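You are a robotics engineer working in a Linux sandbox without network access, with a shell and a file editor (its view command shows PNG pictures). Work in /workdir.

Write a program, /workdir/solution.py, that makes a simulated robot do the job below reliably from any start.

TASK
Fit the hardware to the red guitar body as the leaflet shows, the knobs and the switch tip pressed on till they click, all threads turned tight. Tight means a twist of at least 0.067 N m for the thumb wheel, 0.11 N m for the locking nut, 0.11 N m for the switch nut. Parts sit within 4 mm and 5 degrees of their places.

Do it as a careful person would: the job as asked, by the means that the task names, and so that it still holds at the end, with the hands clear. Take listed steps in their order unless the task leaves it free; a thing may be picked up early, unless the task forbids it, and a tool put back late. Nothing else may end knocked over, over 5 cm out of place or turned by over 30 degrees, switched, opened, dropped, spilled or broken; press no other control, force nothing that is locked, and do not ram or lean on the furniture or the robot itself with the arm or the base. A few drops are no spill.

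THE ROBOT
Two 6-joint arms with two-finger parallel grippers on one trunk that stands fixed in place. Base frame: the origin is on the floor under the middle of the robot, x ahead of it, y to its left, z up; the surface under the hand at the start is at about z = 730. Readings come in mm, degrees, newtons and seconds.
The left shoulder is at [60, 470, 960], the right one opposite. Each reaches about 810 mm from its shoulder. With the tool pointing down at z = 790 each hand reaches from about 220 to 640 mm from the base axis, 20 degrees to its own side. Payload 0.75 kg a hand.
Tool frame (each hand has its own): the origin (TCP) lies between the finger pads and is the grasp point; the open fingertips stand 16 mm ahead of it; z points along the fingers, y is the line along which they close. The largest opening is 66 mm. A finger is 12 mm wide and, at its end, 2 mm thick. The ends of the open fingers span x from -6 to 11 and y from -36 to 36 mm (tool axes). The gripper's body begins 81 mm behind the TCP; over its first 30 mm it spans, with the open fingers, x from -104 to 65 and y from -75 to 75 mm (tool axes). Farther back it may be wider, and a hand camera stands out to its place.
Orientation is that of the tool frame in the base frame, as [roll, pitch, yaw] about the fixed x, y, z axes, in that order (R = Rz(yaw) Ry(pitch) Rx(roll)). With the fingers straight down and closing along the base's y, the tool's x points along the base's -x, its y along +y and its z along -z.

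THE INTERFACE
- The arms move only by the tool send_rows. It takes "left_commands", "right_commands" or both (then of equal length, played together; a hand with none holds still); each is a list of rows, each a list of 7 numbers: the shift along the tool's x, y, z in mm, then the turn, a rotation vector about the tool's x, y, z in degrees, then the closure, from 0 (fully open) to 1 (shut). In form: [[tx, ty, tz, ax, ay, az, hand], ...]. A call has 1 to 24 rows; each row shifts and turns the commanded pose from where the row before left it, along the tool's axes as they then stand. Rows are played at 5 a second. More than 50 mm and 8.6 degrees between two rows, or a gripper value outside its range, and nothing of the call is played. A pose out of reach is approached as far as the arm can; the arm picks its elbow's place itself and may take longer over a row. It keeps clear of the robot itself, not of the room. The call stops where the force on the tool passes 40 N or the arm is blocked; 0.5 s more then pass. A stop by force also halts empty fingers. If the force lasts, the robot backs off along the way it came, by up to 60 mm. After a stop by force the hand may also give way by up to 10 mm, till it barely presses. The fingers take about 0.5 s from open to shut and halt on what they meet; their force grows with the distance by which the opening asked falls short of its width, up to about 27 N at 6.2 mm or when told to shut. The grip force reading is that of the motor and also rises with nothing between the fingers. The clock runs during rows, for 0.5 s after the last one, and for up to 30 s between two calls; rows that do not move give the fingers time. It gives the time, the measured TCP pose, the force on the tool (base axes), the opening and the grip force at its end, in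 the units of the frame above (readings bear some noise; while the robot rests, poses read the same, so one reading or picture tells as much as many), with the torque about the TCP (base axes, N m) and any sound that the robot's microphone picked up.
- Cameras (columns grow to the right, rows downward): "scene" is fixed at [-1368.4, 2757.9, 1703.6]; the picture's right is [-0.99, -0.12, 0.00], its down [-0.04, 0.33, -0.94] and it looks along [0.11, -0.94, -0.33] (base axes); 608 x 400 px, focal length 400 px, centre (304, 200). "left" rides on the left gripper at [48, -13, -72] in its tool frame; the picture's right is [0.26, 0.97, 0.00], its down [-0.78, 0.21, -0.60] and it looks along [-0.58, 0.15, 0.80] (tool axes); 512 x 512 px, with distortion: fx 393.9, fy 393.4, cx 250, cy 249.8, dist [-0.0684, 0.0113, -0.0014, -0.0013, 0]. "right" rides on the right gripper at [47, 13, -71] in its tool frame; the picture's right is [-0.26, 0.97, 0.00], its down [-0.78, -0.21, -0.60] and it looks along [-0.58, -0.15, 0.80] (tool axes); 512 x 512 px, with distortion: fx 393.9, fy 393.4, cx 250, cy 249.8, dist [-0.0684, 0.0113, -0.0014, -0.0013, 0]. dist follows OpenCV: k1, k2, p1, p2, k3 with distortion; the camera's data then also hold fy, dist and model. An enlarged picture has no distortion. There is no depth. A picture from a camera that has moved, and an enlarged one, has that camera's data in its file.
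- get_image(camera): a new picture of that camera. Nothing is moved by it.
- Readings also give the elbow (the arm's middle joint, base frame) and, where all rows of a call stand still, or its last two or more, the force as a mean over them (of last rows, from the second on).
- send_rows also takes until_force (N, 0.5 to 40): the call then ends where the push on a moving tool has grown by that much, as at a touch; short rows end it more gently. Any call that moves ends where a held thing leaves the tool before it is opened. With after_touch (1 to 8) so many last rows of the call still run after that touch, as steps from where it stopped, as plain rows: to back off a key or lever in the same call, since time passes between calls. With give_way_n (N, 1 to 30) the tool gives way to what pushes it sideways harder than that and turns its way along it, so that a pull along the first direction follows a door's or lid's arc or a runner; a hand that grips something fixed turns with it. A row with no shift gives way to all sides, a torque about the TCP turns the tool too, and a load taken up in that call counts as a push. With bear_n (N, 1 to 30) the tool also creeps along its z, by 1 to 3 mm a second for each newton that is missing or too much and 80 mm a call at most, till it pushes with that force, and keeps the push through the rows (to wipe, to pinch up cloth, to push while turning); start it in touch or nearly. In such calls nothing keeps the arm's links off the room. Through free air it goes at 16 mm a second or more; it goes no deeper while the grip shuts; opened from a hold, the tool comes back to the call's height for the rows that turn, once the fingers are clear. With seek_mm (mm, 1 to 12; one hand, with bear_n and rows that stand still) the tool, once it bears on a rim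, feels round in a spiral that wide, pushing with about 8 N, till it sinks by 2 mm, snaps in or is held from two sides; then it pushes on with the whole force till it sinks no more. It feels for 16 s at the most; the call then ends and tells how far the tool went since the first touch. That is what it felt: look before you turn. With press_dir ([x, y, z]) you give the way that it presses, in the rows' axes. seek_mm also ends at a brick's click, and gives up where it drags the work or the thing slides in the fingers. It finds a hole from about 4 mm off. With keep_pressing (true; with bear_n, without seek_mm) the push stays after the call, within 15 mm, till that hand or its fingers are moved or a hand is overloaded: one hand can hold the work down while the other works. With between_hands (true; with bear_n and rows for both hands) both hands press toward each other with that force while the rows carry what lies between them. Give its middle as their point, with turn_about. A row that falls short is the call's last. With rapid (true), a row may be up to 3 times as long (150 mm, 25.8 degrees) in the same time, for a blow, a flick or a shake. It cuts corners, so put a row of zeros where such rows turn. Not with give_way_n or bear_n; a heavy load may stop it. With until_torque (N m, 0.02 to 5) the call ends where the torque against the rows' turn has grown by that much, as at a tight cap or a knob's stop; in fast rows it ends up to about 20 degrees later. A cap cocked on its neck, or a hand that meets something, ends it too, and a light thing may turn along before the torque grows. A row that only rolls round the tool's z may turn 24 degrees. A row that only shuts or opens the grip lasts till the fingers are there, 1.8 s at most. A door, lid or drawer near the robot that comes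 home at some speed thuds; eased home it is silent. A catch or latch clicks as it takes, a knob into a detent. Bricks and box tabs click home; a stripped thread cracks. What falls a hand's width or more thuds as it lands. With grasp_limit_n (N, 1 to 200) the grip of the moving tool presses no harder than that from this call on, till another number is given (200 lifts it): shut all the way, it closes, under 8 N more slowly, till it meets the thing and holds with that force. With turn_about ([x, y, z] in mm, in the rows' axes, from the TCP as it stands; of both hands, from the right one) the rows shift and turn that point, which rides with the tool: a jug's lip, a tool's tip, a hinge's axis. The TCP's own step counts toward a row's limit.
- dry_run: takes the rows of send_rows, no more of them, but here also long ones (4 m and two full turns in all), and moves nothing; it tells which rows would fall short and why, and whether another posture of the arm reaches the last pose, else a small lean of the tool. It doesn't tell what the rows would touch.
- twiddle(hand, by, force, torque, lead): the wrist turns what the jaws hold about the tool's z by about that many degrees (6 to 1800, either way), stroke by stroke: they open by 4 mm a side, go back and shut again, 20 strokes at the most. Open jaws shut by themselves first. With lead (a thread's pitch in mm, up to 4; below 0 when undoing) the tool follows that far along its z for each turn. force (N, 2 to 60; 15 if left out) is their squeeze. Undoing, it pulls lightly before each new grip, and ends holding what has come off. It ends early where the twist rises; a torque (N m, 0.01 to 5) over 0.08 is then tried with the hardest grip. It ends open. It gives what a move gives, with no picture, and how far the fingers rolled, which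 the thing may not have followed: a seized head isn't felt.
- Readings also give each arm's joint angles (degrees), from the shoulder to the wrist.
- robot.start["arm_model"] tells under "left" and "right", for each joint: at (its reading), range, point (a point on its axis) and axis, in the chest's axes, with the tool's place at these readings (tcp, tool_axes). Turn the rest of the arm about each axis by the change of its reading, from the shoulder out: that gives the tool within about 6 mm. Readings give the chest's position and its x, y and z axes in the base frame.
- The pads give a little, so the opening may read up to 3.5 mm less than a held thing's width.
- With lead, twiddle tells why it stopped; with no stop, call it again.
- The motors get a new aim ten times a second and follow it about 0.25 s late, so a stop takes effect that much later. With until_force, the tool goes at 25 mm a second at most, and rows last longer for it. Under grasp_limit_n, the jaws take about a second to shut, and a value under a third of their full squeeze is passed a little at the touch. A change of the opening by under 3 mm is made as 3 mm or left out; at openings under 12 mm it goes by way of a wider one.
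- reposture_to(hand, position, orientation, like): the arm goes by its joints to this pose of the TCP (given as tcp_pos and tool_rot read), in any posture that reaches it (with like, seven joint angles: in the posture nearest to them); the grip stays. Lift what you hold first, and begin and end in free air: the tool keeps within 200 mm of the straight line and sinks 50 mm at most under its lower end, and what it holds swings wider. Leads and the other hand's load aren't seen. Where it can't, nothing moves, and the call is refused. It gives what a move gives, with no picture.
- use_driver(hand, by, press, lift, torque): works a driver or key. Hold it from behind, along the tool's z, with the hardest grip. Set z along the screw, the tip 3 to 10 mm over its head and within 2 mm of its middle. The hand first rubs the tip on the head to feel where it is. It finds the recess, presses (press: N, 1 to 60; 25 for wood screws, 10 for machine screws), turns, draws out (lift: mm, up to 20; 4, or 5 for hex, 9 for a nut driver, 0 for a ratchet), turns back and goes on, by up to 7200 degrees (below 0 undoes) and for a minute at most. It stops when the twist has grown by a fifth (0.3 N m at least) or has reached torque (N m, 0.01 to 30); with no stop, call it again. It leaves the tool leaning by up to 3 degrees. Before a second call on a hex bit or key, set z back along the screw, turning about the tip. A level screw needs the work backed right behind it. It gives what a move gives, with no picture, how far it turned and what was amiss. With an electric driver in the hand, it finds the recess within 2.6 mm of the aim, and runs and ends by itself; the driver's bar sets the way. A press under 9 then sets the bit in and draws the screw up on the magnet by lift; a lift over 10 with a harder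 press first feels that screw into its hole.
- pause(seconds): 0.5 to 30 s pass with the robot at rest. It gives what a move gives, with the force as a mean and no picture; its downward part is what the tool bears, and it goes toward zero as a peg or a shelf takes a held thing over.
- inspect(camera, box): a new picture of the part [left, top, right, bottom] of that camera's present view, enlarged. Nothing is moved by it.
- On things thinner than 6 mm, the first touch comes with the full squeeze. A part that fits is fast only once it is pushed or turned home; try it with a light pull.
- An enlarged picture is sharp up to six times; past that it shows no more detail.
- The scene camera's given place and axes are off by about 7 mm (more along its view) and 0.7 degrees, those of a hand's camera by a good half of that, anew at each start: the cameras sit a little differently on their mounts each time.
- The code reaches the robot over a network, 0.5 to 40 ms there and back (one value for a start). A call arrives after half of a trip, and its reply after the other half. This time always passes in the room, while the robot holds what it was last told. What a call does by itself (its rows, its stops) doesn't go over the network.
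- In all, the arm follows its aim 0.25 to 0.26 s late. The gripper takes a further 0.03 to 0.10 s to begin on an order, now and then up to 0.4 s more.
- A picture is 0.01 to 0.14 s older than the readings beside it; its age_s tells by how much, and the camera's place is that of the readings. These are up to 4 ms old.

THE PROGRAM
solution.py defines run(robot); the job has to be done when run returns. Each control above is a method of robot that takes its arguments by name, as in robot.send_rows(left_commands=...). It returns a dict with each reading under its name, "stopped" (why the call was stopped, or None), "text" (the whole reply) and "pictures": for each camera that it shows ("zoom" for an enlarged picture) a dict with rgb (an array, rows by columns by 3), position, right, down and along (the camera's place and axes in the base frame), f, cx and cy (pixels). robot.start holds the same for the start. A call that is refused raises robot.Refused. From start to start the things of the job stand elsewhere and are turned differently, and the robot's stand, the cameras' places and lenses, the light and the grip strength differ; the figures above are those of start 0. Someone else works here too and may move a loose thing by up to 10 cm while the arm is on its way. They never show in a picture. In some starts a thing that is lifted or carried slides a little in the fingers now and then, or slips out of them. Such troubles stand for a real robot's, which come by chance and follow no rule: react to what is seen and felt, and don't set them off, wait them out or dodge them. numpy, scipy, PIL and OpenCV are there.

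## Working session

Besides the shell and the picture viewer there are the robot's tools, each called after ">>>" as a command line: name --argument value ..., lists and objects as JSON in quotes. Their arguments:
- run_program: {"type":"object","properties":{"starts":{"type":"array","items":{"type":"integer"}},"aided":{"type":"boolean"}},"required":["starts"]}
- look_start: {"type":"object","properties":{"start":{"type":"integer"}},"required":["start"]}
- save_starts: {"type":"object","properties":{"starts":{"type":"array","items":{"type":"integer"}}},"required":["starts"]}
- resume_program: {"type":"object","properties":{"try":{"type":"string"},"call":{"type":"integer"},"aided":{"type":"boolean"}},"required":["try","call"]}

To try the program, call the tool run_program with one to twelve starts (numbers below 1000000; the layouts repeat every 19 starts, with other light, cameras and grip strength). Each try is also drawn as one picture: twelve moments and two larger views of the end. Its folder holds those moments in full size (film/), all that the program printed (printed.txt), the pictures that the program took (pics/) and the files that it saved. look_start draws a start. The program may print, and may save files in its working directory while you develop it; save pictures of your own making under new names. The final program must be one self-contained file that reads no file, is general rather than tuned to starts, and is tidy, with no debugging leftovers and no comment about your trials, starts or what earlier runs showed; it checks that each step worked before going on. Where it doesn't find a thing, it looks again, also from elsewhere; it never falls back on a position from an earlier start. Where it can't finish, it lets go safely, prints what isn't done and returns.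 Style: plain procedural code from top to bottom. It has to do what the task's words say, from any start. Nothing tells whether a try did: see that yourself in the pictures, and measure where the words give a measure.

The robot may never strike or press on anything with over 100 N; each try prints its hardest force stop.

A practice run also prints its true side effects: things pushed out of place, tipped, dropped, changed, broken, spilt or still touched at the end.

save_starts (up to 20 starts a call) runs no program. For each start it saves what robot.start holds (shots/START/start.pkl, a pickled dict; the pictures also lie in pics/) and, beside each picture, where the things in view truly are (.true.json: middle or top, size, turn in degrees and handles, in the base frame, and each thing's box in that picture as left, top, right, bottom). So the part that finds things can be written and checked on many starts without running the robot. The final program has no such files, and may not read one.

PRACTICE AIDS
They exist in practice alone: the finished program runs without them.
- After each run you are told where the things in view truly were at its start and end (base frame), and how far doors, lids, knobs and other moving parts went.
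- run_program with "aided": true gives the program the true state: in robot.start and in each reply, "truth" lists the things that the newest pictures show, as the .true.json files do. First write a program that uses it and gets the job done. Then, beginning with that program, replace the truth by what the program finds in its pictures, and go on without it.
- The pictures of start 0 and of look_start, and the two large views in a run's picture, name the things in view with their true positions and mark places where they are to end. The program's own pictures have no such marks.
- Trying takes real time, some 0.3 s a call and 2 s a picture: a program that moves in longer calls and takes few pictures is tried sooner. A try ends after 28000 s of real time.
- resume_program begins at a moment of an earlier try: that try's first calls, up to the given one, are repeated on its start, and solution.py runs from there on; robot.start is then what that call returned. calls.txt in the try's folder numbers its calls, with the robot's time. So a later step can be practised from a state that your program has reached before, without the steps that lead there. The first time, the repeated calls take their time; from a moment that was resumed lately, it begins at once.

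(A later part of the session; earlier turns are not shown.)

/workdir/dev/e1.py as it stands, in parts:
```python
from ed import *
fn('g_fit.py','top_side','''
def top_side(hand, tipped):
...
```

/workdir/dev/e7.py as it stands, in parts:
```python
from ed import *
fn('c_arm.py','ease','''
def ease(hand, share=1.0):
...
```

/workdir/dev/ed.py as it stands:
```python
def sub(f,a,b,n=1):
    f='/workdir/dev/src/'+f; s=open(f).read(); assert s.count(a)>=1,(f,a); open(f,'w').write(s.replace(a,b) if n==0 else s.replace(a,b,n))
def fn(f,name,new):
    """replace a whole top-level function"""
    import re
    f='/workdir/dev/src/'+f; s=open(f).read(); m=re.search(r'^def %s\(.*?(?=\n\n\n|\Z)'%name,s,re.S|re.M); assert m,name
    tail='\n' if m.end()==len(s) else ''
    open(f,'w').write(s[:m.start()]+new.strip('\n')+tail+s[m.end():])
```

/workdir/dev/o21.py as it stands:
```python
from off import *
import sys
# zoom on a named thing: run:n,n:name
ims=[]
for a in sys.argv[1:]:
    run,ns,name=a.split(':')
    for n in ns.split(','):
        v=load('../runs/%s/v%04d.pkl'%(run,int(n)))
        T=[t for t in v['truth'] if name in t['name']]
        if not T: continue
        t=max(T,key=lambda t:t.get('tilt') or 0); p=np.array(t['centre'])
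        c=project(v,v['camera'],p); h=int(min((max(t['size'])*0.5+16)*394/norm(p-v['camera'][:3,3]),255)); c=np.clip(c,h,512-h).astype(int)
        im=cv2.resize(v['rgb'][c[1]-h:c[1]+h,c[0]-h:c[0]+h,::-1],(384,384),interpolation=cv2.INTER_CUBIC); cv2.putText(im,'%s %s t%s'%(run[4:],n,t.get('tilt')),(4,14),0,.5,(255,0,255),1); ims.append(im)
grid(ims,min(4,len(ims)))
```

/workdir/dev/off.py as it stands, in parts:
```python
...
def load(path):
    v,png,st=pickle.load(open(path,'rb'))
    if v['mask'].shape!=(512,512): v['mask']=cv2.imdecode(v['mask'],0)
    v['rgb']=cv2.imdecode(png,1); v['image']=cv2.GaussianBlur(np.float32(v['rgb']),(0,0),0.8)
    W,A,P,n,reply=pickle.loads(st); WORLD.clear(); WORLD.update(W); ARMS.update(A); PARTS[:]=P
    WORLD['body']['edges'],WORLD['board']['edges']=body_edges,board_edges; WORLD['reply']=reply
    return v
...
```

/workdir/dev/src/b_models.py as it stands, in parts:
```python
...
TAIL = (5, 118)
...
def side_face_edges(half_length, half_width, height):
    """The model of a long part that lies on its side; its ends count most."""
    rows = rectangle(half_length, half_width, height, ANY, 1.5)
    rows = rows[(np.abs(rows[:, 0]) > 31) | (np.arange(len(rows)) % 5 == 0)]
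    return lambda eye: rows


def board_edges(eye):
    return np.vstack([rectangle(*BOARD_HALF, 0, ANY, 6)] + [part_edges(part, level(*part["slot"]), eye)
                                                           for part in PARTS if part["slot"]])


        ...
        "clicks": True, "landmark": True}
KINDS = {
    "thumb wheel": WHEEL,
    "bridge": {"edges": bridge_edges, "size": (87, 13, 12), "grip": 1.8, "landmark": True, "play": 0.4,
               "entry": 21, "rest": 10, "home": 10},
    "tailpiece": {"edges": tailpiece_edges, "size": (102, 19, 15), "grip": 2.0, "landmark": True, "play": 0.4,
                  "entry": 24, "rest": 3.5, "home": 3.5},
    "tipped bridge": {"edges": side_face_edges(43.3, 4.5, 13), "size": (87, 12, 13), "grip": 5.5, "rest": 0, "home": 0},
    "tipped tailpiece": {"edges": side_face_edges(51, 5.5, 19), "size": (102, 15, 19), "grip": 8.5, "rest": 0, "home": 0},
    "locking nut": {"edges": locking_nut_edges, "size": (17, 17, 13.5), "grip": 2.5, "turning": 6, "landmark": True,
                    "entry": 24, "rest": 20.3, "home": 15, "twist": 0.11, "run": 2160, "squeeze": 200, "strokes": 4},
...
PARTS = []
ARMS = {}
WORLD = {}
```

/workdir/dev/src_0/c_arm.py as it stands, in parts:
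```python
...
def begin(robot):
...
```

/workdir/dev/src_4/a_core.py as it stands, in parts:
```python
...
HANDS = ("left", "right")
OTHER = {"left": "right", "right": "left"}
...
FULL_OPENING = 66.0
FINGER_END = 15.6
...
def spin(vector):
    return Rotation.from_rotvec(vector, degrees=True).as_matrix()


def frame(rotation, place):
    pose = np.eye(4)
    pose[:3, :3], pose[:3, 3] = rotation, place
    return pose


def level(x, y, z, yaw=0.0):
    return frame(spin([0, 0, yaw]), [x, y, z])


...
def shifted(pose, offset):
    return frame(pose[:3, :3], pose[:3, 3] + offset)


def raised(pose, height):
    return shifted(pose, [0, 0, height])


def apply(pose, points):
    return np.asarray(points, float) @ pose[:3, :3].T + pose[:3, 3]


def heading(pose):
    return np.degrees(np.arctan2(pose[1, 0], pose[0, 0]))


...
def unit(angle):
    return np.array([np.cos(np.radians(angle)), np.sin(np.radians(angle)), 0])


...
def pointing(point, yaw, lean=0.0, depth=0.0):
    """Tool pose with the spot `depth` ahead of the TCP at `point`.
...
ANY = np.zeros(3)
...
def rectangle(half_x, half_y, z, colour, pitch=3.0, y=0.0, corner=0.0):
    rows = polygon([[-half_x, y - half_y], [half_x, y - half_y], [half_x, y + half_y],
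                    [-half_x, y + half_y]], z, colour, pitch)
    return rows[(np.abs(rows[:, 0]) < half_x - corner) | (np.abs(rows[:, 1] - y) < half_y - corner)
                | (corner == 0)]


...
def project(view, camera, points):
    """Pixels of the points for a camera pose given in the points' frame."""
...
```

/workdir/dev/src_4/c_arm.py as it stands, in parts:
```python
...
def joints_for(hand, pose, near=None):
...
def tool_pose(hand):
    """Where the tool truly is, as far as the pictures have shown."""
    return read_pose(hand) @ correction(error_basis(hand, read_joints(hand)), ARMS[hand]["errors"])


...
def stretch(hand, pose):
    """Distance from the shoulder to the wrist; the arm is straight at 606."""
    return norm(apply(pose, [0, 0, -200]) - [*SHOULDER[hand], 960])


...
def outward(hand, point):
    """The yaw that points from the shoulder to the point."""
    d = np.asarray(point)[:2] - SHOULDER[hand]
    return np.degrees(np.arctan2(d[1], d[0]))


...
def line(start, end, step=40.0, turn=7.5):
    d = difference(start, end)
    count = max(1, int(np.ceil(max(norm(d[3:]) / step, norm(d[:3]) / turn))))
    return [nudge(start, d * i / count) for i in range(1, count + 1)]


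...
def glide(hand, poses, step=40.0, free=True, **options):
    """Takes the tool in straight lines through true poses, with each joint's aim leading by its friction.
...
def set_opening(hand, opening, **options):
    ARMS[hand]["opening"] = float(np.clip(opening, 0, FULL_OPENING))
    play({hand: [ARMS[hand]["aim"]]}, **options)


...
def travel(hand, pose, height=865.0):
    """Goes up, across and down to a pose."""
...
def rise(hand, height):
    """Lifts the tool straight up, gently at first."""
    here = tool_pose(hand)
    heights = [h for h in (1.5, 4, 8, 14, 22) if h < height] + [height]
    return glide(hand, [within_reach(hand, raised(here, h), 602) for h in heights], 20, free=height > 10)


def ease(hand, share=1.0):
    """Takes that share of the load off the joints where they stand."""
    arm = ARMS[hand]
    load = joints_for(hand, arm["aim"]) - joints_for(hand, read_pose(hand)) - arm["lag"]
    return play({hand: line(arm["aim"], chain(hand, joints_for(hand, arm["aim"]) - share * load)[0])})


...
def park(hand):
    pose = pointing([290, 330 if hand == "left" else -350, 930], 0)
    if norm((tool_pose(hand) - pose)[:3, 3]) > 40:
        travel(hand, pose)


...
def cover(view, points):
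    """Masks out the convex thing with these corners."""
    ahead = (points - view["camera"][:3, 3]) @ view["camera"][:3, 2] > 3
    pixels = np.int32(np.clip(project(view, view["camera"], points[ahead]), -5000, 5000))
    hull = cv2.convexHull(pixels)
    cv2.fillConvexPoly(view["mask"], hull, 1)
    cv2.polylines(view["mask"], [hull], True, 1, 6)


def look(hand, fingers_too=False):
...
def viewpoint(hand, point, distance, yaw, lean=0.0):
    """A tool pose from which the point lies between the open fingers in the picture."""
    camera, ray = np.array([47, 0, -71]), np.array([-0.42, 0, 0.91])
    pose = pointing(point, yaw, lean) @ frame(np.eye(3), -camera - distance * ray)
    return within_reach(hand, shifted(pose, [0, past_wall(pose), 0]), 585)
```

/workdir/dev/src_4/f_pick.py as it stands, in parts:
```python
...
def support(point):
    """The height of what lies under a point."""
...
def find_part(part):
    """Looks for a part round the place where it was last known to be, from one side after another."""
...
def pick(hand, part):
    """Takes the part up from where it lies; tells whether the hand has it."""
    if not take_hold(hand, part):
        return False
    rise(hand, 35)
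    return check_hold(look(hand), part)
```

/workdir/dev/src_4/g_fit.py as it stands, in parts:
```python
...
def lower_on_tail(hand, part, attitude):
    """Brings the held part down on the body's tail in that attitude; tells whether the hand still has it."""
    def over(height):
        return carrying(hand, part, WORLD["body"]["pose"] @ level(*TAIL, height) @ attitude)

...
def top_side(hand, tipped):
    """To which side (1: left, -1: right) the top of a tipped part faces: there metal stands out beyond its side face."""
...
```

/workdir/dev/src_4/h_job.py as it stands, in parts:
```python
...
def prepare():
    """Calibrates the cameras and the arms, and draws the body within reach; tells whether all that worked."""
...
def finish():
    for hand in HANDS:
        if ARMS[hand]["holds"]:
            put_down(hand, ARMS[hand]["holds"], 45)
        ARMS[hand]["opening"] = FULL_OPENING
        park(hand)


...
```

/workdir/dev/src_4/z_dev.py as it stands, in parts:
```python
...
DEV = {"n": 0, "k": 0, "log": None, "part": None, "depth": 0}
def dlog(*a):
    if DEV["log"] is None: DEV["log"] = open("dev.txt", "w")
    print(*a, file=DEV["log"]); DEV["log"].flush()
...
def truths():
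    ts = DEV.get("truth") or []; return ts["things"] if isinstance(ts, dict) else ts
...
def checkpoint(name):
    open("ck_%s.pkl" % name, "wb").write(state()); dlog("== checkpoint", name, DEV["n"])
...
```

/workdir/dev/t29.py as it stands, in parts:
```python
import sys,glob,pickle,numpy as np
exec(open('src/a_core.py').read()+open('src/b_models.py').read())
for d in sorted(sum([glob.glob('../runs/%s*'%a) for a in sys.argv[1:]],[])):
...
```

```bash
cd /workdir/dev; cat > t32.py <<'EOF'
from off import *
v=load('../runs/056_start55/v0315.pkl')
WORLD['body']['pose']=level(360,-52,778,10)
for hand in HANDS:
    tail=apply(WORLD['body']['pose'],[*TAIL,0]); o=outward(hand,tail); print(hand,tail,o)
    for d in (-90,-70,-50,-30,0,30,50,70,90):
        yaw=o+d; row=[]
        for tilt in (45,55):
          for side in (1,-1):
            for g in (5.5,):
                part=level(*tail,yaw-90*side)@frame(spin([tilt*side,0,0]),np.zeros(3))
                out=[]
                for yawflip in (0,):
                    tool=part@pointing([0,0,g],0,0,FINGER_END)
                    j=joints_for(hand,pointing(tail+[0,0,60],o),np.array([60,50,50,0,80,80.]) if hand=='left' else np.array([-50,50,50,0,80,0.]))
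                    lo=200
                    for T in line(pointing(tail+[0,0,60],o),raised(tool,60))+[tool,shifted(tool,[0,0,3]-28*unit(yaw))]:
                        j=joints_for(hand,T,j); lo=min(lo,j[4])
                    row.append('%s min5 %.0f s%.0f'%(j[[3,5]].round(),lo,stretch(hand,tool)))
        print(' ',d,*row,sep=' | ')
EOF
python3 t32.py; grep -n "def pointing" -A10 src/a_core.py; sed -n '/^def scan/,/^$/p' src/a_core.py
```

```text
left [344.43  65.08 778.  ] -54.91440969128238
  | -90 | [  42. -216.] min5 37 s520 | [ 42. -36.] min5 65 s520 | [  49. -219.] min5 32 s530 | [ 49. -39.] min5 65 s530
  | -70 | [  53. -214.] min5 31 s466 | [ 53. -34.] min5 60 s466 | [  61. -222.] min5 25 s468 | [ 61. -42.] min5 62 s468
  | -50 | [  70. -216.] min5 24 s413 | [ 70. -36.] min5 44 s413 | [  81. -229.] min5 17 s407 | [ 81. -49.] min5 50 s407
  | -30 | [  98. -225.] min5 15 s369 | [ 98. -45.] min5 29 s369 | [ 114. -243.] min5 7 s354 | [113. -63.] min5 34 s354
  | 0 | [-180.   90.] min5 3 s339 | [180. -90.] min5 3 s339 | [-180.   90.] min5 12 s319 | [180. -90.] min5 12 s319
  | 30 | [-98.  44.] min5 29 s369 | [-98. 225.] min5 15 s369 | [-113.   63.] min5 34 s354 | [-114.  243.] min5 7 s354
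  | 50 | [-70.  36.] min5 44 s413 | [-70. 216.] min5 24 s413 | [-81.  49.] min5 50 s407 | [-81. 229.] min5 17 s407
  | 70 | [-53.  34.] min5 60 s466 | [-53. 214.] min5 31 s466 | [-61.  42.] min5 62 s468 | [-61. 222.] min5 25 s468
  | 90 | [-42.  36.] min5 65 s520 | [ -42. -144.] min5 69 s520 | [-49.  39.] min5 65 s530 | [ -49. -141.] min5 69 s530
right [344.43  65.08 778.  ] 62.00594118256615
  | -90 | [ -43. -169.] min5 99 s626 | [-43.  11.] min5 96 s626 | [ -52. -169.] min5 100 s635 | [-52.  12.] min5 96 s635
  | -70 | [-46. 166.] min5 98 s572 | [-48.  15.] min5 71 s572 | [-56. 168.] min5 94 s573 | [-57.  21.] min5 74 s573
  | -50 | [-41. 142.] min5 93 s520 | [-58.  14.] min5 49 s520 | [-50. 145.] min5 87 s512 | [-72.  28.] min5 52 s512
  | -30 | [-28. 121.] min5 88 s478 | [-74.  14.] min5 29 s478 | [-35. 124.] min5 79 s461 | [-99.  40.] min5 33 s461
  | 0 | [-0. 90.] min5 -4 s450 | [  1. -91.] min5 -4 s450 | [180. -90.] min5 6 s428 | [-180.   90.] min5 6 s428
  | 30 | [ 74. -14.] min5 29 s478 | [  28. -121.] min5 88 s478 | [ 99. -40.] min5 33 s461 | [  35. -124.] min5 79 s461
  | 50 | [ 58. -14.] min5 49 s520 | [  41. -142.] min5 93 s520 | [ 72. -28.] min5 52 s512 | [  50. -145.] min5 87 s512
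  | 70 | [ 48. -15.] min5 71 s572 | [  46. -166.] min5 98 s572 | [ 57. -21.] min5 74 s573 | [  56. -168.] min5 95 s573
  | 90 | [ 43. -11.] min5 96 s626 | [  43. -196.] min5 93 s626 | [ 52. -12.] min5 96 s635 | [  51. -199.] min5 94 s635
79:def pointing(point, yaw, lean=0.0, depth=0.0):
80-    """Tool pose with the spot `depth` ahead of the TCP at `point`.
81-
82-    The fingers point down and lean toward `yaw`; the camera is on the other side.
83-    """
84-    rotation = spin([0, 0, yaw]) @ spin([0, -lean, 0]) @ np.diag([-1.0, 1.0, -1.0])
85-    return frame(rotation, np.asarray(point, float) - depth * rotation[:, 2])
86-
87-
88-# ------------------------------------------------------------------ edge models
89-# A model is a table with one row for each edge point: place, tangent, outward direction and the
def scan(view, rows, around, reach, turns, cell, keep=1):
    """Slides and turns a flat model over the plane of `around`; gives the best (score, pose)s."""
    height = np.median(rows[:, 2])
    margin = int(norm(rows[:, :2], axis=1).max() / cell) + 2
    span = int(reach / cell)
    ticks = np.arange(-span - margin, span + margin + 0.6, 0.5) * cell - cell / 4
    grid = np.stack([*np.meshgrid(ticks, ticks, indexing="ij"), np.full([len(ticks)] * 2, height)], -1)
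    camera = inv(around) @ view["camera"]
    blur = max(0.3, 0.3 * cell * view["f"] / norm(camera[:3, 3]))
    top = sample(cv2.GaussianBlur(view["image"], (0, 0), blur), project(view, camera, grid))
    size = (len(ticks) // 2,) * 2
    top = cv2.GaussianBlur(cv2.resize(top, size, interpolation=cv2.INTER_AREA), (0, 0), 0.6)
    seen = cv2.resize(np.float32(in_sight(view, camera, grid)), size, interpolation=cv2.INTER_AREA)
    seen = cv2.erode(np.float32(seen > 0.99), np.ones((3, 3)))
    slope = [cv2.Sobel(top, -1, 0, 1) / 8, cv2.Sobel(top, -1, 1, 0) / 8]
    scale = seen / (np.sqrt((slope[0] ** 2 + slope[1] ** 2).mean(-1)) + 4)
    maps, best = {}, []
    for turn in turns:
        turned = spin([0, 0, turn])[:2, :2]
        cells = np.round(rows[:, :2] @ turned.T / cell).astype(int) + margin
        ways = np.round((np.degrees(np.arctan2(rows[:, 7], rows[:, 6])) + turn) / 15).astype(int) % 24
        score = np.zeros((2 * span + 1,) * 2, np.float32)
        for (i, j), way, colour in zip(cells, ways, rows[:, 9:]):
            key = (way, *colour)
            if key not in maps:
                a = np.radians(15 * way)
                fall = -(slope[0] * np.cos(a) + slope[1] * np.sin(a))
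                across = np.sqrt(((slope[1] * np.cos(a) - slope[0] * np.sin(a)) ** 2).mean(-1))
                fall = fall @ colour if colour.any() else np.sqrt((fall ** 2).mean(-1))
                maps[key] = np.float32((fall - 0.7 * across) * scale)
            score += maps[key][i:i + 2 * span + 1, j:j + 2 * span + 1]
        for _ in range(keep):
            i, j = np.unravel_index(score.argmax(), score.shape)
            best.append((score[i, j] / len(rows), (i - span) * cell, (j - span) * cell, turn))
            cv2.circle(score, (int(j), int(i)), int(8 / cell), -1e6, -1)
    chosen = []
    for found in sorted(best, reverse=True):
        if all(np.hypot(found[1] - c[1], found[2] - c[2]) > 8 for c in chosen):
            chosen.append(found)
    return [(score, around @ level(x, y, 0, turn)) for score, x, y, turn in chosen[:keep]]
```

```bash
cd /workdir/dev; python3 - <<'EOF'
from off import *
v=load('../runs/056_start45/v0737.pkl')
for t in v['truth']:
    if 'pickup' in t['name']: print(t)
v=load('../runs/056_start55/v0315.pkl')
for t in v['truth']:
    if 'bridge' in t['name'] or 'body' in t['name']: print(t)
WORLD['body']['pose']=level(360,-52,778,10)
hand='left'; tail=apply(WORLD['body']['pose'],[*TAIL,0]); o=outward(hand,tail)
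for tilt,side,d in ((64,-1,-35),(64,-1,-45),(45,-1,-35),(45,1,35),(45,-1,-45),(45,1,45)):
  for h0 in (-90,-45,0,45,90):
    yaw=o+d
    part=level(*tail,yaw-90*side)@frame(spin([tilt*side,0,0]),np.zeros(3))@level(0,side*19,0)
    tool=part@pointing([0,0,16],0,0,FINGER_END)
    st=pointing([420,300,865],outward(hand,[420,300])+h0)
    j=joints_for(hand,st,np.array([30,20,100,0,60,-h0*1.]))
    J=[]
    for T in line(st,raised(tool,60))+[tool,shifted(tool,[0,0,3]-28*unit(yaw))]+line(raised(tool,60),pointing([290,330,930],0)):
        j=joints_for(hand,T,j); J.append(j)
    J=np.array(J); print(tilt,side,d,h0,J.min(0).round(),J.max(0).round(),J[-1].round())
EOF
sed -n 60,90p src/z_dev.py; cat x30.py
```

```text
{'name': 'open-coil pickup', 'centre': [372.0, -90.0, 777.0], 'size': [38.0, 84.0, 25.0], 'yaw': -77.0, 'tilt': 1, 'foot_top_z': [764.0, 790.0]}
{'name': 'covered pickup', 'centre': [337.0, 405.0, 742.0], 'size': [38.0, 84.0, 25.0], 'yaw': 138.0, 'tilt': 180, 'foot_top_z': [730.0, 755.0]}
{'name': 'guitar bridge', 'centre': [348.0, -22.0, 787.0], 'size': [13.0, 87.0, 12.0], 'yaw': 42.0, 'tilt': 92, 'foot_top_z': [777.0, 796.0]}
{'name': 'guitar body', 'centre': [361.0, -89.0, 769.0], 'size': [426.0, 314.0, 72.0], 'yaw': -81.0, 'tilt': 1, 'foot_top_z': [730.0, 809.0]}
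64 -1 -35 -90 [ 25. -11.  99.   0.  39. -86.] [ 36.  36. 128. 112.  67.  31.] [ 31. -11. 128.   0.  63.  31.]
64 -1 -35 -45 [ 25. -11. 104.   0.  39. -66.] [ 36.  36. 128. 112.  63.  31.] [ 31. -11. 128.   0.  63.  31.]
64 -1 -35 0 [ 25. -11. 106.   0.  39. -66.] [ 36.  36. 128. 112.  63.  31.] [ 31. -11. 128.   0.  63.  31.]
64 -1 -35 45 [ 26. -11. 109.   0.  37. -66.] [ 36.  36. 128. 112.  63.  39.] [ 31. -11. 128.   0.  63.  31.]
64 -1 -35 90 [  26.  -11.  109.    0.   29. -426.] [  36.   36.  128.  112.   63. -276.] [  31.  -11.  128.    0.   63. -329.]
64 -1 -45 -90 [ 25. -11.  96.   0.  46. -86.] [ 33.  38. 128.  96.  70.  31.] [ 31. -11. 128.   0.  63.  31.]
64 -1 -45 -45 [ 25. -11. 102.   0.  46. -58.] [ 33.  38. 128.  96.  63.  31.] [ 31. -11. 128.   0.  63.  31.]
64 -1 -45 0 [ 25. -11. 106.   0.  46. -58.] [ 33.  38. 128.  96.  63.  31.] [ 31. -11. 128.   0.  63.  31.]
64 -1 -45 45 [ 26. -11. 108.   0.  43. -58.] [ 33.  38. 128.  96.  63.  39.] [ 31. -11. 128.   0.  63.  31.]
64 -1 -45 90 [  26.  -11.  109.    0.   35. -418.] [  33.   38.  128.   96.   63. -277.] [  31.  -11.  128.    0.   63. -329.]
45 -1 -35 -90 [ 26. -11. 100.   0.  32. -85.] [ 42.  29. 128.  84.  63.  31.] [ 31. -11. 128.   0.  63.  31.]
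45 -1 -35 -45 [ 26. -11. 104.   0.  32. -41.] [ 42.  29. 128.  84.  63.  31.] [ 31. -11. 128.   0.  63.  31.]
45 -1 -35 0 [ 27. -11. 106.   0.  32. -35.] [ 42.  29. 128.  84.  63.  31.] [ 31. -11. 128.   0.  63.  31.]
45 -1 -35 45 [ 28. -11. 108.   0.  32. -35.] [ 42.  29. 128.  84.  63.  41.] [ 31. -11. 128.   0.  63.  31.]
45 -1 -35 90 [  27.  -11.  108.    0.   31. -395.] [  42.   29.  128.   84.   63. -275.] [  31.  -11.  128.    0.   63. -329.]
45 1 35 -90 [ 31. -11. 110. -84.  28. -83.] [ 71.  29. 128.   0.  63.  35.] [ 31. -11. 128.   0.  63.  31.]
45 1 35 -45 [ 31. -11. 109. -84.  32. -42.] [ 71.  29. 128.   0.  63.  35.] [ 31. -11. 128.   0.  63.  31.]
45 1 35 0 [ 29. -11. 107. -84.  32.  -0.] [ 71.  29. 128.   0.  63.  35.] [ 31. -11. 128.   0.  63.  31.]
45 1 35 45 [ 29. -11. 106. -84.  32.  14.] [ 71.  29. 128.   0.  63.  44.] [ 31. -11. 128.   0.  63.  31.]
45 1 35 90 [  28.  -11.  105.  -84.   32. -346.] [  71.   29.  128.    0.   63. -272.] [  31.  -11.  128.    0.   63. -329.]
45 -1 -45 -90 [ 26. -11.  98.   0.  40. -84.] [ 40.  32. 128.  73.  65.  31.] [ 31. -11. 128.   0.  63.  31.]
45 -1 -45 -45 [ 26. -11. 102.   0.  40. -41.] [ 40.  32. 128.  73.  63.  31.] [ 31. -11. 128.   0.  63.  31.]
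45 -1 -45 0 [ 27. -11. 105.   0.  40. -32.] [ 40.  32. 128.  73.  63.  31.] [ 31. -11. 128.   0.  63.  31.]
45 -1 -45 45 [ 27. -11. 107.   0.  40. -32.] [ 40.  32. 128.  73.  63.  40.] [ 31. -11. 128.   0.  63.  31.]
45 -1 -45 90 [  27.  -11.  107.    0.   38. -392.] [  40.   32.  128.   73.   63. -276.] [  31.  -11.  128.    0.   63. -329.]
45 1 45 -90 [ 31. -11. 107. -73.  34. -81.] [ 74.  32. 128.   0.  63.  32.] [ 31. -11. 128.   0.  63.  31.]
45 1 45 -45 [ 31. -11. 107. -73.  39. -40.] [ 74.  32. 128.   0.  63.  32.] [ 31. -11. 128.   0.  63.  31.]
45 1 45 0 [ 30. -11. 107. -73.  40.   1.] [ 74.  32. 128.   0.  63.  32.] [ 31. -11. 128.   0.  63.  31.]
45 1 45 45 [ 29. -11. 106. -73.  40.  16.] [ 74.  32. 128.   0.  63.  44.] [ 31. -11. 128.   0.  63.  31.]
45 1 45 90 [  28.  -11.  103.  -73.   40. -344.] [  74.   32.  128.    0.   63. -272.] [  31.  -11.  128.    0.   63. -329.]
        return r
    globals()[name] = g
for _n in "calibrate_camera survey find_again draw_body_near keep_body_clear find_part pick put_down top_side roll_over set_upright seat run_down pull_tight resume_turning press_from_above fasten in_place install".split(): traced(_n)
def state():
    W = {k: v for k, v in WORLD.items() if k not in ("robot", "reply")}
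    for k in ("body", "board"): W[k] = {a: b for a, b in W[k].items() if a != "edges"}
    return pickle.dumps((W, ARMS, PARTS, DEV["n"], {k: v for k, v in WORLD["reply"].items() if k not in ("pictures", "truth")}))
def checkpoint(name):
    open("ck_%s.pkl" % name, "wb").write(state()); dlog("== checkpoint", name, DEV["n"])
def restore(robot, blob):
    W, A, P, n, reply = pickle.loads(blob); WORLD.clear(); WORLD.update(W); ARMS.update(A); PARTS[:] = P; DEV["n"] = n
    WORLD["body"]["edges"], WORLD["board"]["edges"] = body_edges, board_edges
    WORLD["robot"], WORLD["reply"] = Spy(robot), reply
def zoom(hand, point, half, name):
    v = {"camera": tool_pose(hand) @ ARMS[hand]["mount"], "f": 394, "fy": 394, "cx": 250, "cy": 250, "dist": [0] * 5}
    u = np.clip(project(v, v["camera"], np.asarray(point, float)), half, 511 - half).astype(int)
    p = WORLD["robot"].inspect(camera=hand, box=[int(x) for x in (u[0] - half, u[1] - half, u[0] + half, u[1] + half)])["pictures"]["zoom"]
    cv2.imwrite(name + ".png", p["rgb"][:, :, ::-1])
def show(tag, T): dlog("      ", tag, T[:3, 3], T[:3, 2] * 57.3)
def watch(point, hand="left", dist=240, lean=38):
    P = viewpoint(hand, np.asarray(point, float), dist, outward(hand, point), lean)
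    glide(hand, [within_reach(hand, raised(P, 60)), P])
def lay_at(hand, part, pose):
    travel(hand, within_reach(hand, raised(carrying(hand, part, pose), 30)))
    travel(hand, within_reach(hand, raised(carrying(hand, part, pose), 5), 600))
    push_down(hand, 5.5, 4); let_go(hand, part)
def pick_leaning(part, lean):
    global plan_grasp
    old = plan_grasp
    plan_grasp = lambda h, p: (heading(p["pose"]), lean, 0, KINDS[p["kind"]]["size"][1] + 22)
    r = pick("left", part); plan_grasp = old
    return r
def run(robot):
    global TAIL
    begin(robot)
    if not prepare(): return
    h = int(abs(robot.start["left_tcp_pos"][0]) * 10)
    for k, part in enumerate(PARTS[2:4]):
        DEV["part"] = part; checkpoint("i%d" % (k + 2)); side = 1 - 2 * ((h + k) % 2); kind = KINDS[part["kind"]]
        if not find_part(part): return
        home = part["pose"]; lean = plan_grasp("left", part)[1]; dlog("XX home", home[:3, 3], lean, side)
        park("right")
        if not (pick("left", part) and put_down("left", part, -60) and find_part(part)): dlog("XX fail1"); return
        g = kind["grip"]; kind["grip"] = 4.5 if k == 0 else 5.5
        ok = pick("left", part); kind["grip"] = g
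        if not ok: dlog("XX fail2"); return
        old = TAIL; TAIL = (-10, 150); body = WORLD["body"]["pose"]; yaw = outward("left", apply(body, [*TAIL, 0])); w = kind["size"][1]
        lower_on_tail("left", part, level(0, 0, 0, yaw - heading(body) - 90 * side) @ frame(spin([66 * side, 0, 0]), np.zeros(3)) @ level(0, side * w / 2, 0))
        TAIL = old; ease("left"); ARMS["left"]["holds"] = None; set_opening("left", w + 6)
        glide("left", [shifted(tool_pose("left"), [0, 0, 3] - 28 * unit(yaw))], 7, free=False); rise("left", 45)
        tipped = {**part, "kind": "tipped " + part["kind"]}
        if not find_part(tipped): dlog("XX fail3"); return
        if not pick_leaning(tipped, lean): dlog("XX fail4"); return
        lay_at("left", tipped, home)
        part["pose"], part["seen"] = home, False
        r = find_part(part); dlog("XX found upright?", r)
        r = set_upright(part); dlog("XX upright", r)
        if not r: return
        if k == 0:
            park("right")
            if pick_leaning(part, lean): lay_at("left", part, home)
    WORLD["body"]["pose"]; global NEAREST_X
    NEAREST_X += 12; dlog("XX near", room_left(WORLD["body"]["pose"])); find_again("right", "body")
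    if pick("right", PARTS[3]): put_down("right", PARTS[3], 45)
    keep_body_clear(); dlog("XX near", room_left(WORLD["body"]["pose"]), heading(WORLD["body"]["pose"]))
    finish()
```

```bash
cd /workdir/dev; cat > e_tmp.py <<'EOF'
from ed import *
sub('c_arm.py','''    pixels = np.int32(np.clip(project(view, view["camera"], points[ahead]), -5000, 5000))
    hull = cv2.convexHull(pixels)
    cv2.fillConvexPoly(view["mask"], hull, 1)
    cv2.polylines(view["mask"], [hull], True, 1, 6)
''','''    if ahead.any():
        hull = cv2.convexHull(np.int32(np.clip(project(view, view["camera"], points[ahead]), -5000, 5000)))
        cv2.fillConvexPoly(view["mask"], hull, 1)
        cv2.polylines(view["mask"], [hull], True, 1, 6)
''')
fn('g_fit.py','roll_over','''
def roll_over(hand, lying, side):
    """Stands the held part on an edge, tilted past its balance, and draws the fingers away so that it falls over.

    It is tilted at an angle to the arm's plane, where the wrist would have to pass through straight.
    """
    kind, body = KINDS[lying["kind"]], WORLD["body"]["pose"]
    tail, width = apply(body, [*TAIL, 90]), kind["size"][1]
    yaw = outward(hand, tail) + 40 * side
    tilt = frame(spin([kind["tilt"] * side, 0, 0]), np.zeros(3)) @ level(0, side * width / 2, 0)
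    travel(hand, pointing(tail, outward(hand, tail)))
    if lower_on_tail(hand, lying, level(0, 0, 0, yaw - heading(body) - 90 * side) @ tilt):
        ease(hand)
        ARMS[hand]["holds"] = None
        set_opening(hand, width + 6)
        glide(hand, [shifted(tool_pose(hand), [0, 0, 3] - 28 * unit(yaw))], 7, free=False)
        rise(hand, 45)
''')
sub('b_models.py','''def board_edges(eye):''','''def upturned_pickup_edges(eye):
    box, strip = rectangle(34.5, 18.8, 22.5, ANY, 3, corner=3), rectangle(42, 6.1, 24.5, ANY, 1.5)
    return np.vstack([box[np.abs(box[:, 1]) > 8], strip[np.abs(strip[:, 0]) > 35.5]])


def board_edges(eye):''')
sub('b_models.py','''    "tipped bridge": {"edges": side_face_edges(43.3, 4.5, 13), "size": (87, 12, 13), "grip": 5.5, "rest": 0, "home": 0},
    "tipped tailpiece": {"edges": side_face_edges(51, 5.5, 19), "size": (102, 15, 19), "grip": 8.5, "rest": 0, "home": 0},
''','''    "tipped bridge": {**LYING, "edges": side_face_edges(43.3, 4.5, 13), "size": (87, 12, 13), "grip": 5.5},
    "tipped tailpiece": {**LYING, "edges": side_face_edges(51, 5.5, 19), "size": (102, 15, 19), "grip": 8.5},
    "tipped pickup": {**LYING, "edges": side_face_edges(34.4, 11.2, 37.5), "size": (84, 24, 38), "grip": 22},
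    "upturned pickup": {**LYING, "edges": upturned_pickup_edges, "size": (84, 38, 25), "grip": 12, "tilt": 64},
''')
sub('b_models.py','KINDS = {','LYING = {"rest": 0, "home": 0, "tilt": 45}\nKINDS = {')
EOF
python3 e_tmp.py; cat > x31.py <<'EOF'
KINDS["roll open-coil pickup"] = {**KINDS["open-coil pickup"], "grip": 12, "tilt": 64}
KINDS["roll covered pickup"] = {**KINDS["covered pickup"], "grip": 12, "tilt": 64}
def true_pose(part, real):
    t = [t for t in truths() if t["name"] == real]
    if not t: return False
    t = t[0]; p = np.array([*t["centre"][:2], 0.0]) + [4, 3.5, 0]; p[2] = support(p)
    part["pose"] = level(*p, (t["yaw"] + 180) % 180 - 90); dlog("XX from truth", part["pose"][:3, 3], t["tilt"]); return True
_spot = spot_lying
def spot_lying(view, part, reach):
    r = _spot(view, part, reach)
    if not r and "tilt" in KINDS[part["kind"]]: dlog("XX spot failed"); return true_pose(part, DEV["part"]["kind"])
    return r
def snaps(part):
    p = apply(WORLD["body"]["pose"], [*TAIL, 0])
    for hand, d, s in (("left", 300, 0), ("left", 170, 40), ("left", 220, -60), ("right", 300, 0), ("right", 280, 40)):
        park(OTHER[hand]); ARMS[hand]["opening"] = FULL_OPENING
        travel(hand, viewpoint(hand, p, d, outward(hand, p) + s, 0 if hand == "left" else 15)); look(hand)
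    park("right")
def run(robot):
    begin(robot)
    if not prepare(): return
    h = int(abs(robot.start["left_tcp_pos"][0]) * 10)
    part = PARTS[6 + h % 2]; DEV["part"] = part; checkpoint("i6"); real = part["kind"]
    lying = {**part, "kind": "roll " + real}
    for step, (side, name) in enumerate(((-1, "tipped pickup"), (None, "upturned pickup"), (-1, "tipped pickup"), (None, real))):
        for _ in range(3):
            if not find_part(lying):
                dlog("XX not found", lying["kind"]); snaps(lying)
                if not true_pose(lying, real): return finish()
            park("right")
            if side is None:
                # the top faced the gripper after a roll from upright, the base after a roll from upturned
                dlog("XX top_side says", top_side("left", lying))
                facing_gripper = 1 if unit(heading(lying["pose"]) + 90) @ unit(last + 180) > 0 else -1
                s = facing_gripper if step == 1 else -facing_gripper
                dlog("XX top is", s)
                s = -s if step == 1 else s
            else: s = side
            if pick("left", lying): break
        else: return finish()
        last = outward("left", apply(WORLD["body"]["pose"], [*TAIL, 0])) + 40 * s
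        roll_over("left", lying, s)
        lying = {**lying, "kind": name}; snaps(lying)
    find_part(lying); finish()
EOF
./build.sh x31.py; python3 - <<'EOF'
import glob,pickle
for f in sorted(glob.glob('../shots/*/start.pkl'))[:19]:
    s=pickle.load(open(f,'rb')); print(f.split('/')[2],int(abs(s['left_tcp_pos'][0])*10)%2,end='; ')
EOF
```

```text
0 0; 1 0; 10 0; 11 1; 12 1; 13 1; 14 1; 15 1; 16 1; 17 1; 18 0; 2 1; 3 0; 4 0; 5 0; 6 1; 7 0; 8 0; 9 0; 
```

>>> run_program --starts '[4,6,8,11]' --aided true

```text
start 4: the program ran to its end; ended at 538 s after 275 calls; force stops 0; side effects: none; picture: runs/057_start4/film.png
truly, at the start (base frame, mm): open-coil pickup middle [418.0, 263.0, 742.0], turned -75.0 degrees; pickup ring middle [621.0, -431.0, 749.0], turned -114.0 degrees; covered pickup middle [460.0, 329.0, 742.0], turned -87.0 degrees; pickup ring middle [581.0, -523.0, 749.0], turned -114.0 degrees; guitar bridge middle [719.0, 266.0, 736.0], turned -71.0 degrees; tailpiece middle [606.0, 302.0, 737.0], turned -98.0 degrees; switch washer middle [546.0, -377.0, 748.0], turned -114.0 degrees; locking nut middle [452.0, -443.0, 746.0], turned -114.0 degrees; thumb wheel middle [475.0, -391.0, 749.0], turned -114.0 degrees; locking nut middle [430.0, -494.0, 746.0], turned -114.0 degrees; volume knob middle [442.0, -316.0, 747.0], turned -114.0 degrees; volume knob middle [397.0, -419.0, 747.0], turned -114.0 degrees; tone knob middle [420.0, -367.0, 747.0], turned -114.0 degrees; tone knob middle [375.0, -470.0, 747.0], turned -114.0 degrees; switch nut middle [518.0, -441.0, 751.0], turned -114.0 degrees; switch tip middle [492.0, -501.0, 749.0], turned -114.0 degrees
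truly, at the end (base frame, mm): open-coil pickup middle [354.0, 78.0, 791.0], turned -92.0 degrees; pickup ring middle [621.0, -431.0, 749.0], turned -114.0 degrees; covered pickup middle [460.0, 329.0, 742.0], turned -87.0 degrees; pickup ring middle [581.0, -523.0, 749.0], turned -114.0 degrees; switch washer middle [546.0, -377.0, 748.0], turned -114.0 degrees; thumb wheel middle [497.0, -340.0, 749.0], turned -114.0 degrees; locking nut middle [452.0, -443.0, 746.0], turned -114.0 degrees; thumb wheel middle [475.0, -391.0, 749.0], turned -114.0 degrees; locking nut middle [430.0, -494.0, 746.0], turned -114.0 degrees; volume knob middle [442.0, -316.0, 747.0], turned -114.0 degrees; volume knob middle [397.0, -419.0, 747.0], turned -114.0 degrees; tone knob middle [420.0, -367.0, 747.0], turned -114.0 degrees; tone knob middle [375.0, -470.0, 747.0], turned -114.0 degrees; switch nut middle [518.0, -441.0, 751.0], turned -114.0 degrees; switch tip middle [492.0, -501.0, 749.0], turned -114.0 degrees; valve middle [453.0, 475.0, 779.0], turned -90.0 degrees

start 6: the program ran to its end; ended at 492 s after 258 calls; force stops 0; side effects: none; picture: runs/057_start6/film.png
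truly, at the start (base frame, mm): open-coil pickup middle [498.0, 245.0, 742.0], turned -79.0 degrees; pickup ring middle [635.0, -379.0, 749.0], turned -84.0 degrees; covered pickup middle [496.0, 328.0, 742.0], turned -98.0 degrees; pickup ring middle [645.0, -479.0, 749.0], turned -84.0 degrees; guitar bridge middle [676.0, 243.0, 736.0], turned -70.0 degrees; tailpiece middle [690.0, 343.0, 737.0], turned -123.0 degrees; switch washer middle [544.0, -369.0, 748.0], turned -84.0 degrees; thumb wheel middle [483.0, -361.0, 749.0], turned -84.0 degrees; locking nut middle [494.0, -472.0, 746.0], turned -84.0 degrees; thumb wheel middle [488.0, -416.0, 749.0], turned -84.0 degrees; locking nut middle [500.0, -528.0, 746.0], turned -84.0 degrees; volume knob middle [423.0, -367.0, 747.0], turned -84.0 degrees; volume knob middle [434.0, -478.0, 747.0], turned -84.0 degrees; tone knob middle [429.0, -422.0, 747.0], turned -84.0 degrees; tone knob middle [440.0, -534.0, 747.0], turned -84.0 degrees; switch nut middle [551.0, -438.0, 751.0], turned -84.0 degrees
truly, at the end (base frame, mm): open-coil pickup middle [498.0, 245.0, 742.0], turned -79.0 degrees; pickup ring middle [635.0, -379.0, 749.0], turned -84.0 degrees; covered pickup middle [335.0, 76.0, 790.0], turned -95.0 degrees; pickup ring middle [645.0, -479.0, 749.0], turned -84.0 degrees; switch washer middle [544.0, -369.0, 748.0], turned -84.0 degrees; thumb wheel middle [483.0, -361.0, 749.0], turned -84.0 degrees; locking nut middle [494.0, -472.0, 746.0], turned -84.0 degrees; thumb wheel middle [488.0, -416.0, 749.0], turned -84.0 degrees; locking nut middle [500.0, -528.0, 746.0], turned -84.0 degrees; volume knob middle [423.0, -367.0, 747.0], turned -84.0 degrees; volume knob middle [434.0, -478.0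, 747.0], turned -84.0 degrees; tone knob middle [429.0, -422.0, 747.0], turned -84.0 degrees; tone knob middle [440.0, -534.0, 747.0], turned -84.0 degrees; switch nut middle [551.0, -438.0, 751.0], turned -84.0 degrees; switch tip middle [557.0, -503.0, 749.0], turned -84.0 degrees; valve middle [453.0, 475.0, 779.0], turned -90.0 degrees

start 8: the program ran to its end; ended at 516 s after 264 calls; force stops 0; side effects: none; picture: runs/057_start8/film.png
truly, at the start (base frame, mm): open-coil pickup middle [498.0, 273.0, 742.0], turned -93.0 degrees; pickup ring middle [663.0, -393.0, 749.0], turned -99.0 degrees; pickup ring middle [648.0, -492.0, 749.0], turned -99.0 degrees; tailpiece middle [597.0, 335.0, 737.0], turned -84.0 degrees; switch washer middle [577.0, -359.0, 748.0], turned -99.0 degrees; thumb wheel middle [520.0, -336.0, 749.0], turned -99.0 degrees; locking nut middle [503.0, -447.0, 746.0], turned -99.0 degrees; thumb wheel middle [512.0, -391.0, 749.0], turned -99.0 degrees; locking nut middle [494.0, -502.0, 746.0], turned -99.0 degrees; volume knob middle [461.0, -327.0, 747.0], turned -99.0 degrees; volume knob middle [444.0, -437.0, 747.0], turned -99.0 degrees; tone knob middle [452.0, -382.0, 747.0], turned -99.0 degrees; tone knob middle [435.0, -493.0, 747.0], turned -99.0 degrees; switch nut middle [567.0, -428.0, 751.0], turned -99.0 degrees; switch tip middle [557.0, -493.0, 749.0], turned -99.0 degrees; guitar body middle [557.0, -30.0, 770.0], turned -90.0 degrees
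truly, at the end (base frame, mm): open-coil pickup middle [354.0, 71.0, 791.0], turned -96.0 degrees; pickup ring middle [663.0, -393.0, 749.0], turned -99.0 degrees; pickup ring middle [648.0, -492.0, 749.0], turned -99.0 degrees; switch washer middle [577.0, -359.0, 748.0], turned -99.0 degrees; thumb wheel middle [520.0, -336.0, 749.0], turned -99.0 degrees; locking nut middle [503.0, -447.0, 746.0], turned -99.0 degrees; thumb wheel middle [512.0, -391.0, 749.0], turned -99.0 degrees; locking nut middle [494.0, -502.0, 746.0], turned -99.0 degrees; volume knob middle [461.0, -327.0, 747.0], turned -99.0 degrees; volume knob middle [444.0, -437.0, 747.0], turned -99.0 degrees; tone knob middle [452.0, -382.0, 747.0], turned -99.0 degrees; tone knob middle [435.0, -493.0, 747.0], turned -99.0 degrees; switch nut middle [567.0, -428.0, 751.0], turned -99.0 degrees; switch tip middle [557.0, -493.0, 749.0], turned -99.0 degrees; valve middle [453.0, 475.0, 779.0], turned -90.0 degrees; valve holder middle [453.0, 475.0, 739.0], turned -90.0 degrees

start 11: the program ran to its end; ended at 511 s after 263 calls; force stops 0; side effects: none; picture: runs/057_start11/film.png
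truly, at the start (base frame, mm): open-coil pickup middle [475.0, 265.0, 742.0], turned -84.0 degrees; pickup ring middle [622.0, -417.0, 749.0], turned -108.0 degrees; covered pickup middle [420.0, 343.0, 742.0], turned -123.0 degrees; pickup ring middle [592.0, -512.0, 749.0], turned -108.0 degrees; guitar bridge middle [600.0, 264.0, 736.0], turned -79.0 degrees; tailpiece middle [539.0, 341.0, 737.0], turned -87.0 degrees; switch washer middle [542.0, -370.0, 748.0], turned -108.0 degrees; thumb wheel middle [489.0, -339.0, 749.0], turned -108.0 degrees; locking nut middle [456.0, -446.0, 746.0], turned -108.0 degrees; thumb wheel middle [472.0, -392.0, 749.0], turned -108.0 degrees; locking nut middle [439.0, -499.0, 746.0], turned -108.0 degrees; volume knob middle [432.0, -321.0, 747.0], turned -108.0 degrees; volume knob middle [398.0, -428.0, 747.0], turned -108.0 degrees; tone knob middle [415.0, -374.0, 747.0], turned -108.0 degrees; tone knob middle [382.0, -481.0, 747.0], turned -108.0 degrees; switch nut middle [521.0, -437.0, 751.0], turned -108.0 degrees
truly, at the end (base frame, mm): open-coil pickup middle [475.0, 265.0, 742.0], turned -84.0 degrees; pickup ring middle [622.0, -417.0, 749.0], turned -108.0 degrees; covered pickup middle [344.0, 82.0, 790.0], turned -96.0 degrees; pickup ring middle [592.0, -512.0, 749.0], turned -108.0 degrees; tailpiece middle [539.0, 341.0, 737.0], turned -87.0 degrees; switch washer middle [542.0, -370.0, 748.0], turned -108.0 degrees; thumb wheel middle [489.0, -339.0, 749.0], turned -108.0 degrees; locking nut middle [456.0, -446.0, 746.0], turned -108.0 degrees; thumb wheel middle [472.0, -392.0, 749.0], turned -108.0 degrees; locking nut middle [439.0, -499.0, 746.0], turned -108.0 degrees; volume knob middle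 [432.0, -321.0, 747.0], turned -108.0 degrees; volume knob middle [398.0, -428.0, 747.0], turned -108.0 degrees; tone knob middle [415.0, -374.0, 747.0], turned -108.0 degrees; tone knob middle [382.0, -481.0, 747.0], turned -108.0 degrees; switch nut middle [521.0, -437.0, 751.0], turned -108.0 degrees; switch tip middle [502.0, -499.0, 749.0], turned -108.0 degrees
```

```bash
cd /workdir/dev; for s in 4 6 8 11; do echo "--- $s"; awk '/checkpoint i6/{f=1} f' ../runs/057_start$s/dev.txt | awk '/^  T/{t=$0} /^(XX|=|!)/{ if ($0 ~ /find_part|roll_over|top_side/) print substr($0,1,60), "   ", t; else if ($0 !~ /pick left.*True/) print substr($0,1,150)}' | sed 's/calls [0-9-]* t.*    //' | cut -c1-150; done
```

```text
--- 4
== checkpoint i6 99
= find_part roll open-coil pickup -> True T101 [418.0, 263.0, 742.0] y-75.0 t0 |
= roll_over left roll open-coil pickup -> None calls 112-123       T115 [347.0, 67.0, 837.0] y-97.0 t65 |
= find_part tipped pickup -> True T144 [350.0, 85.0, 797.0] y-180.0 t90 |
XX spot failed
XX from truth [354.    88.5  777.69] 90
= top_side left tipped pickup -> -1 T147 [350.0, 85.0, 797.0] y-180.0 t90 |
XX top_side says -1       T147 [350.0, 85.0, 797.0] y-180.0 t90 |
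XX top is 1
XX spot failed
XX from truth [354.    88.5  777.69] 90
= pick left tipped pickup -> False calls 147-151 t=292 cpu 0.2
= find_part tipped pickup -> True T158 [352.0, 82.0, 797.0] y-180.0 t90 |
= top_side left tipped pickup -> 1 T161 [352.0, 82.0, 797.0] y-180.0 t90 |
XX top_side says 1       T161 [352.0, 82.0, 797.0] y-180.0 t90 |
XX top is 1
= roll_over left tipped pickup -> None T174 [349.0, 72.0, 838.0] y89.0 t135 |
= find_part upturned pickup -> True T197 [348.0, 85.0, 791.0] y87.0 t179 |
= roll_over left upturned pickup -> None T211 [349.0, 69.0, 836.0] y83.0 t116 |
= find_part tipped pickup -> True T235 [351.0, 87.0, 797.0] y0.0 t90 |
= top_side left tipped pickup -> 1 T238 [351.0, 87.0, 797.0] y0.0 t90 |
XX top_side says 1       T238 [351.0, 87.0, 797.0] y0.0 t90 |
XX top is -1
= roll_over left tipped pickup -> None T251 [354.0, 72.0, 832.0] y-91.0 t45 |
= find_part open-coil pickup -> True T274 [354.0, 78.0, 791.0] y-92.0 t1 |
--- 6
== checkpoint i6 100
= find_part roll covered pickup -> True T102 [496.0, 328.0, 742.0] y-98.0 t0 |
= roll_over left roll covered pickup -> None T116 [331.0, 61.0, 836.0] y-97.0 t64 |
= find_part tipped pickup -> True T138 [333.0, 77.0, 797.0] y-180.0 t90 |
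= top_side left tipped pickup -> 1 T141 [333.0, 77.0, 797.0] y-180.0 t90 |
XX top_side says 1       T141 [333.0, 77.0, 797.0] y-180.0 t90 |
XX top is 1
= roll_over left tipped pickup -> None T155 [334.0, 65.0, 837.0] y86.0 t135 |
= find_part upturned pickup -> True T180 [335.0, 78.0, 790.0] y85.0 t179 |
= roll_over left upturned pickup -> None T194 [334.0, 63.0, 836.0] y81.0 t116 |
= find_part tipped pickup -> True T219 [333.0, 77.0, 797.0] y0.0 t90 |
= top_side left tipped pickup -> 1 T222 [333.0, 77.0, 797.0] y0.0 t90 |
XX top_side says 1       T222 [333.0, 77.0, 797.0] y0.0 t90 |
XX top is -1
= roll_over left tipped pickup -> None T235 [334.0, 67.0, 835.0] y-94.0 t45 |
= find_part covered pickup -> True T257 [335.0, 76.0, 790.0] y-95.0 t1 |
--- 8
== checkpoint i6 100
= find_part roll open-coil pickup -> True T102 [498.0, 273.0, 742.0] y-93.0 t0 |
= roll_over left roll open-coil pickup -> None calls 112-123       T115 [346.0, 64.0, 838.0] y-97.0 t65 |
= find_part tipped pickup -> True T142 [348.0, 82.0, 797.0] y-180.0 t90 |
= top_side left tipped pickup -> 1 T145 [348.0, 82.0, 797.0] y-180.0 t90 |
XX top_side says 1       T145 [348.0, 82.0, 797.0] y-180.0 t90 |
XX top is 1
= roll_over left tipped pickup -> None T158 [349.0, 68.0, 837.0] y88.0 t136 |
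= find_part upturned pickup -> True T182 [347.0, 74.0, 791.0] y87.0 t179 |
= roll_over left upturned pickup -> None T197 [346.0, 63.0, 840.0] y82.0 t115 |
= find_part tipped pickup -> True T223 [348.0, 84.0, 797.0] y0.0 t90 |
= top_side left tipped pickup -> 1 T226 [348.0, 84.0, 797.0] y0.0 t90 |
XX top_side says 1       T226 [348.0, 84.0, 797.0] y0.0 t90 |
XX top is -1
= roll_over left tipped pickup -> None T239 [353.0, 65.0, 835.0] y-96.0 t43 |
= find_part open-coil pickup -> True T263 [354.0, 71.0, 791.0] y-96.0 t1 |
--- 11
== checkpoint i6 104
= find_part roll covered pickup -> True T106 [420.0, 343.0, 742.0] y-123.0 t0 |
= roll_over left roll covered pickup -> None T119 [344.0, 66.0, 835.0] y-97.0 t64 |
= find_part tipped pickup -> True T144 [348.0, 83.0, 797.0] y-180.0 t90 |
= top_side left tipped pickup -> 1 T147 [348.0, 83.0, 797.0] y-180.0 t90 |
XX top_side says 1       T147 [348.0, 83.0, 797.0] y-180.0 t90 |
XX top is 1
= roll_over left tipped pickup -> None T160 [345.0, 71.0, 838.0] y86.0 t135 |
= find_part upturned pickup -> True T184 [345.0, 85.0, 791.0] y84.0 t179 |
= roll_over left upturned pickup -> None T199 [345.0, 67.0, 839.0] y83.0 t115 |
= find_part tipped pickup -> True T223 [346.0, 82.0, 797.0] y0.0 t90 |
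= top_side left tipped pickup -> 1 T226 [346.0, 82.0, 797.0] y0.0 t90 |
XX top_side says 1       T226 [346.0, 82.0, 797.0] y0.0 t90 |
XX top is -1
= roll_over left tipped pickup -> None T239 [344.0, 73.0, 837.0] y-96.0 t45 |
= find_part covered pickup -> True T262 [344.0, 82.0, 790.0] y-96.0 t1 |
```

```bash
cd /workdir/dev; rm -f ../pics/m1.png; python3 o21.py 057_start4:144,147,238,197:"open-coil" 057_start8:145,226:"open-coil" 057_start6:141,222,138:"covered" 057_start11:147,226,184:covered
```

```text
(no output)
```

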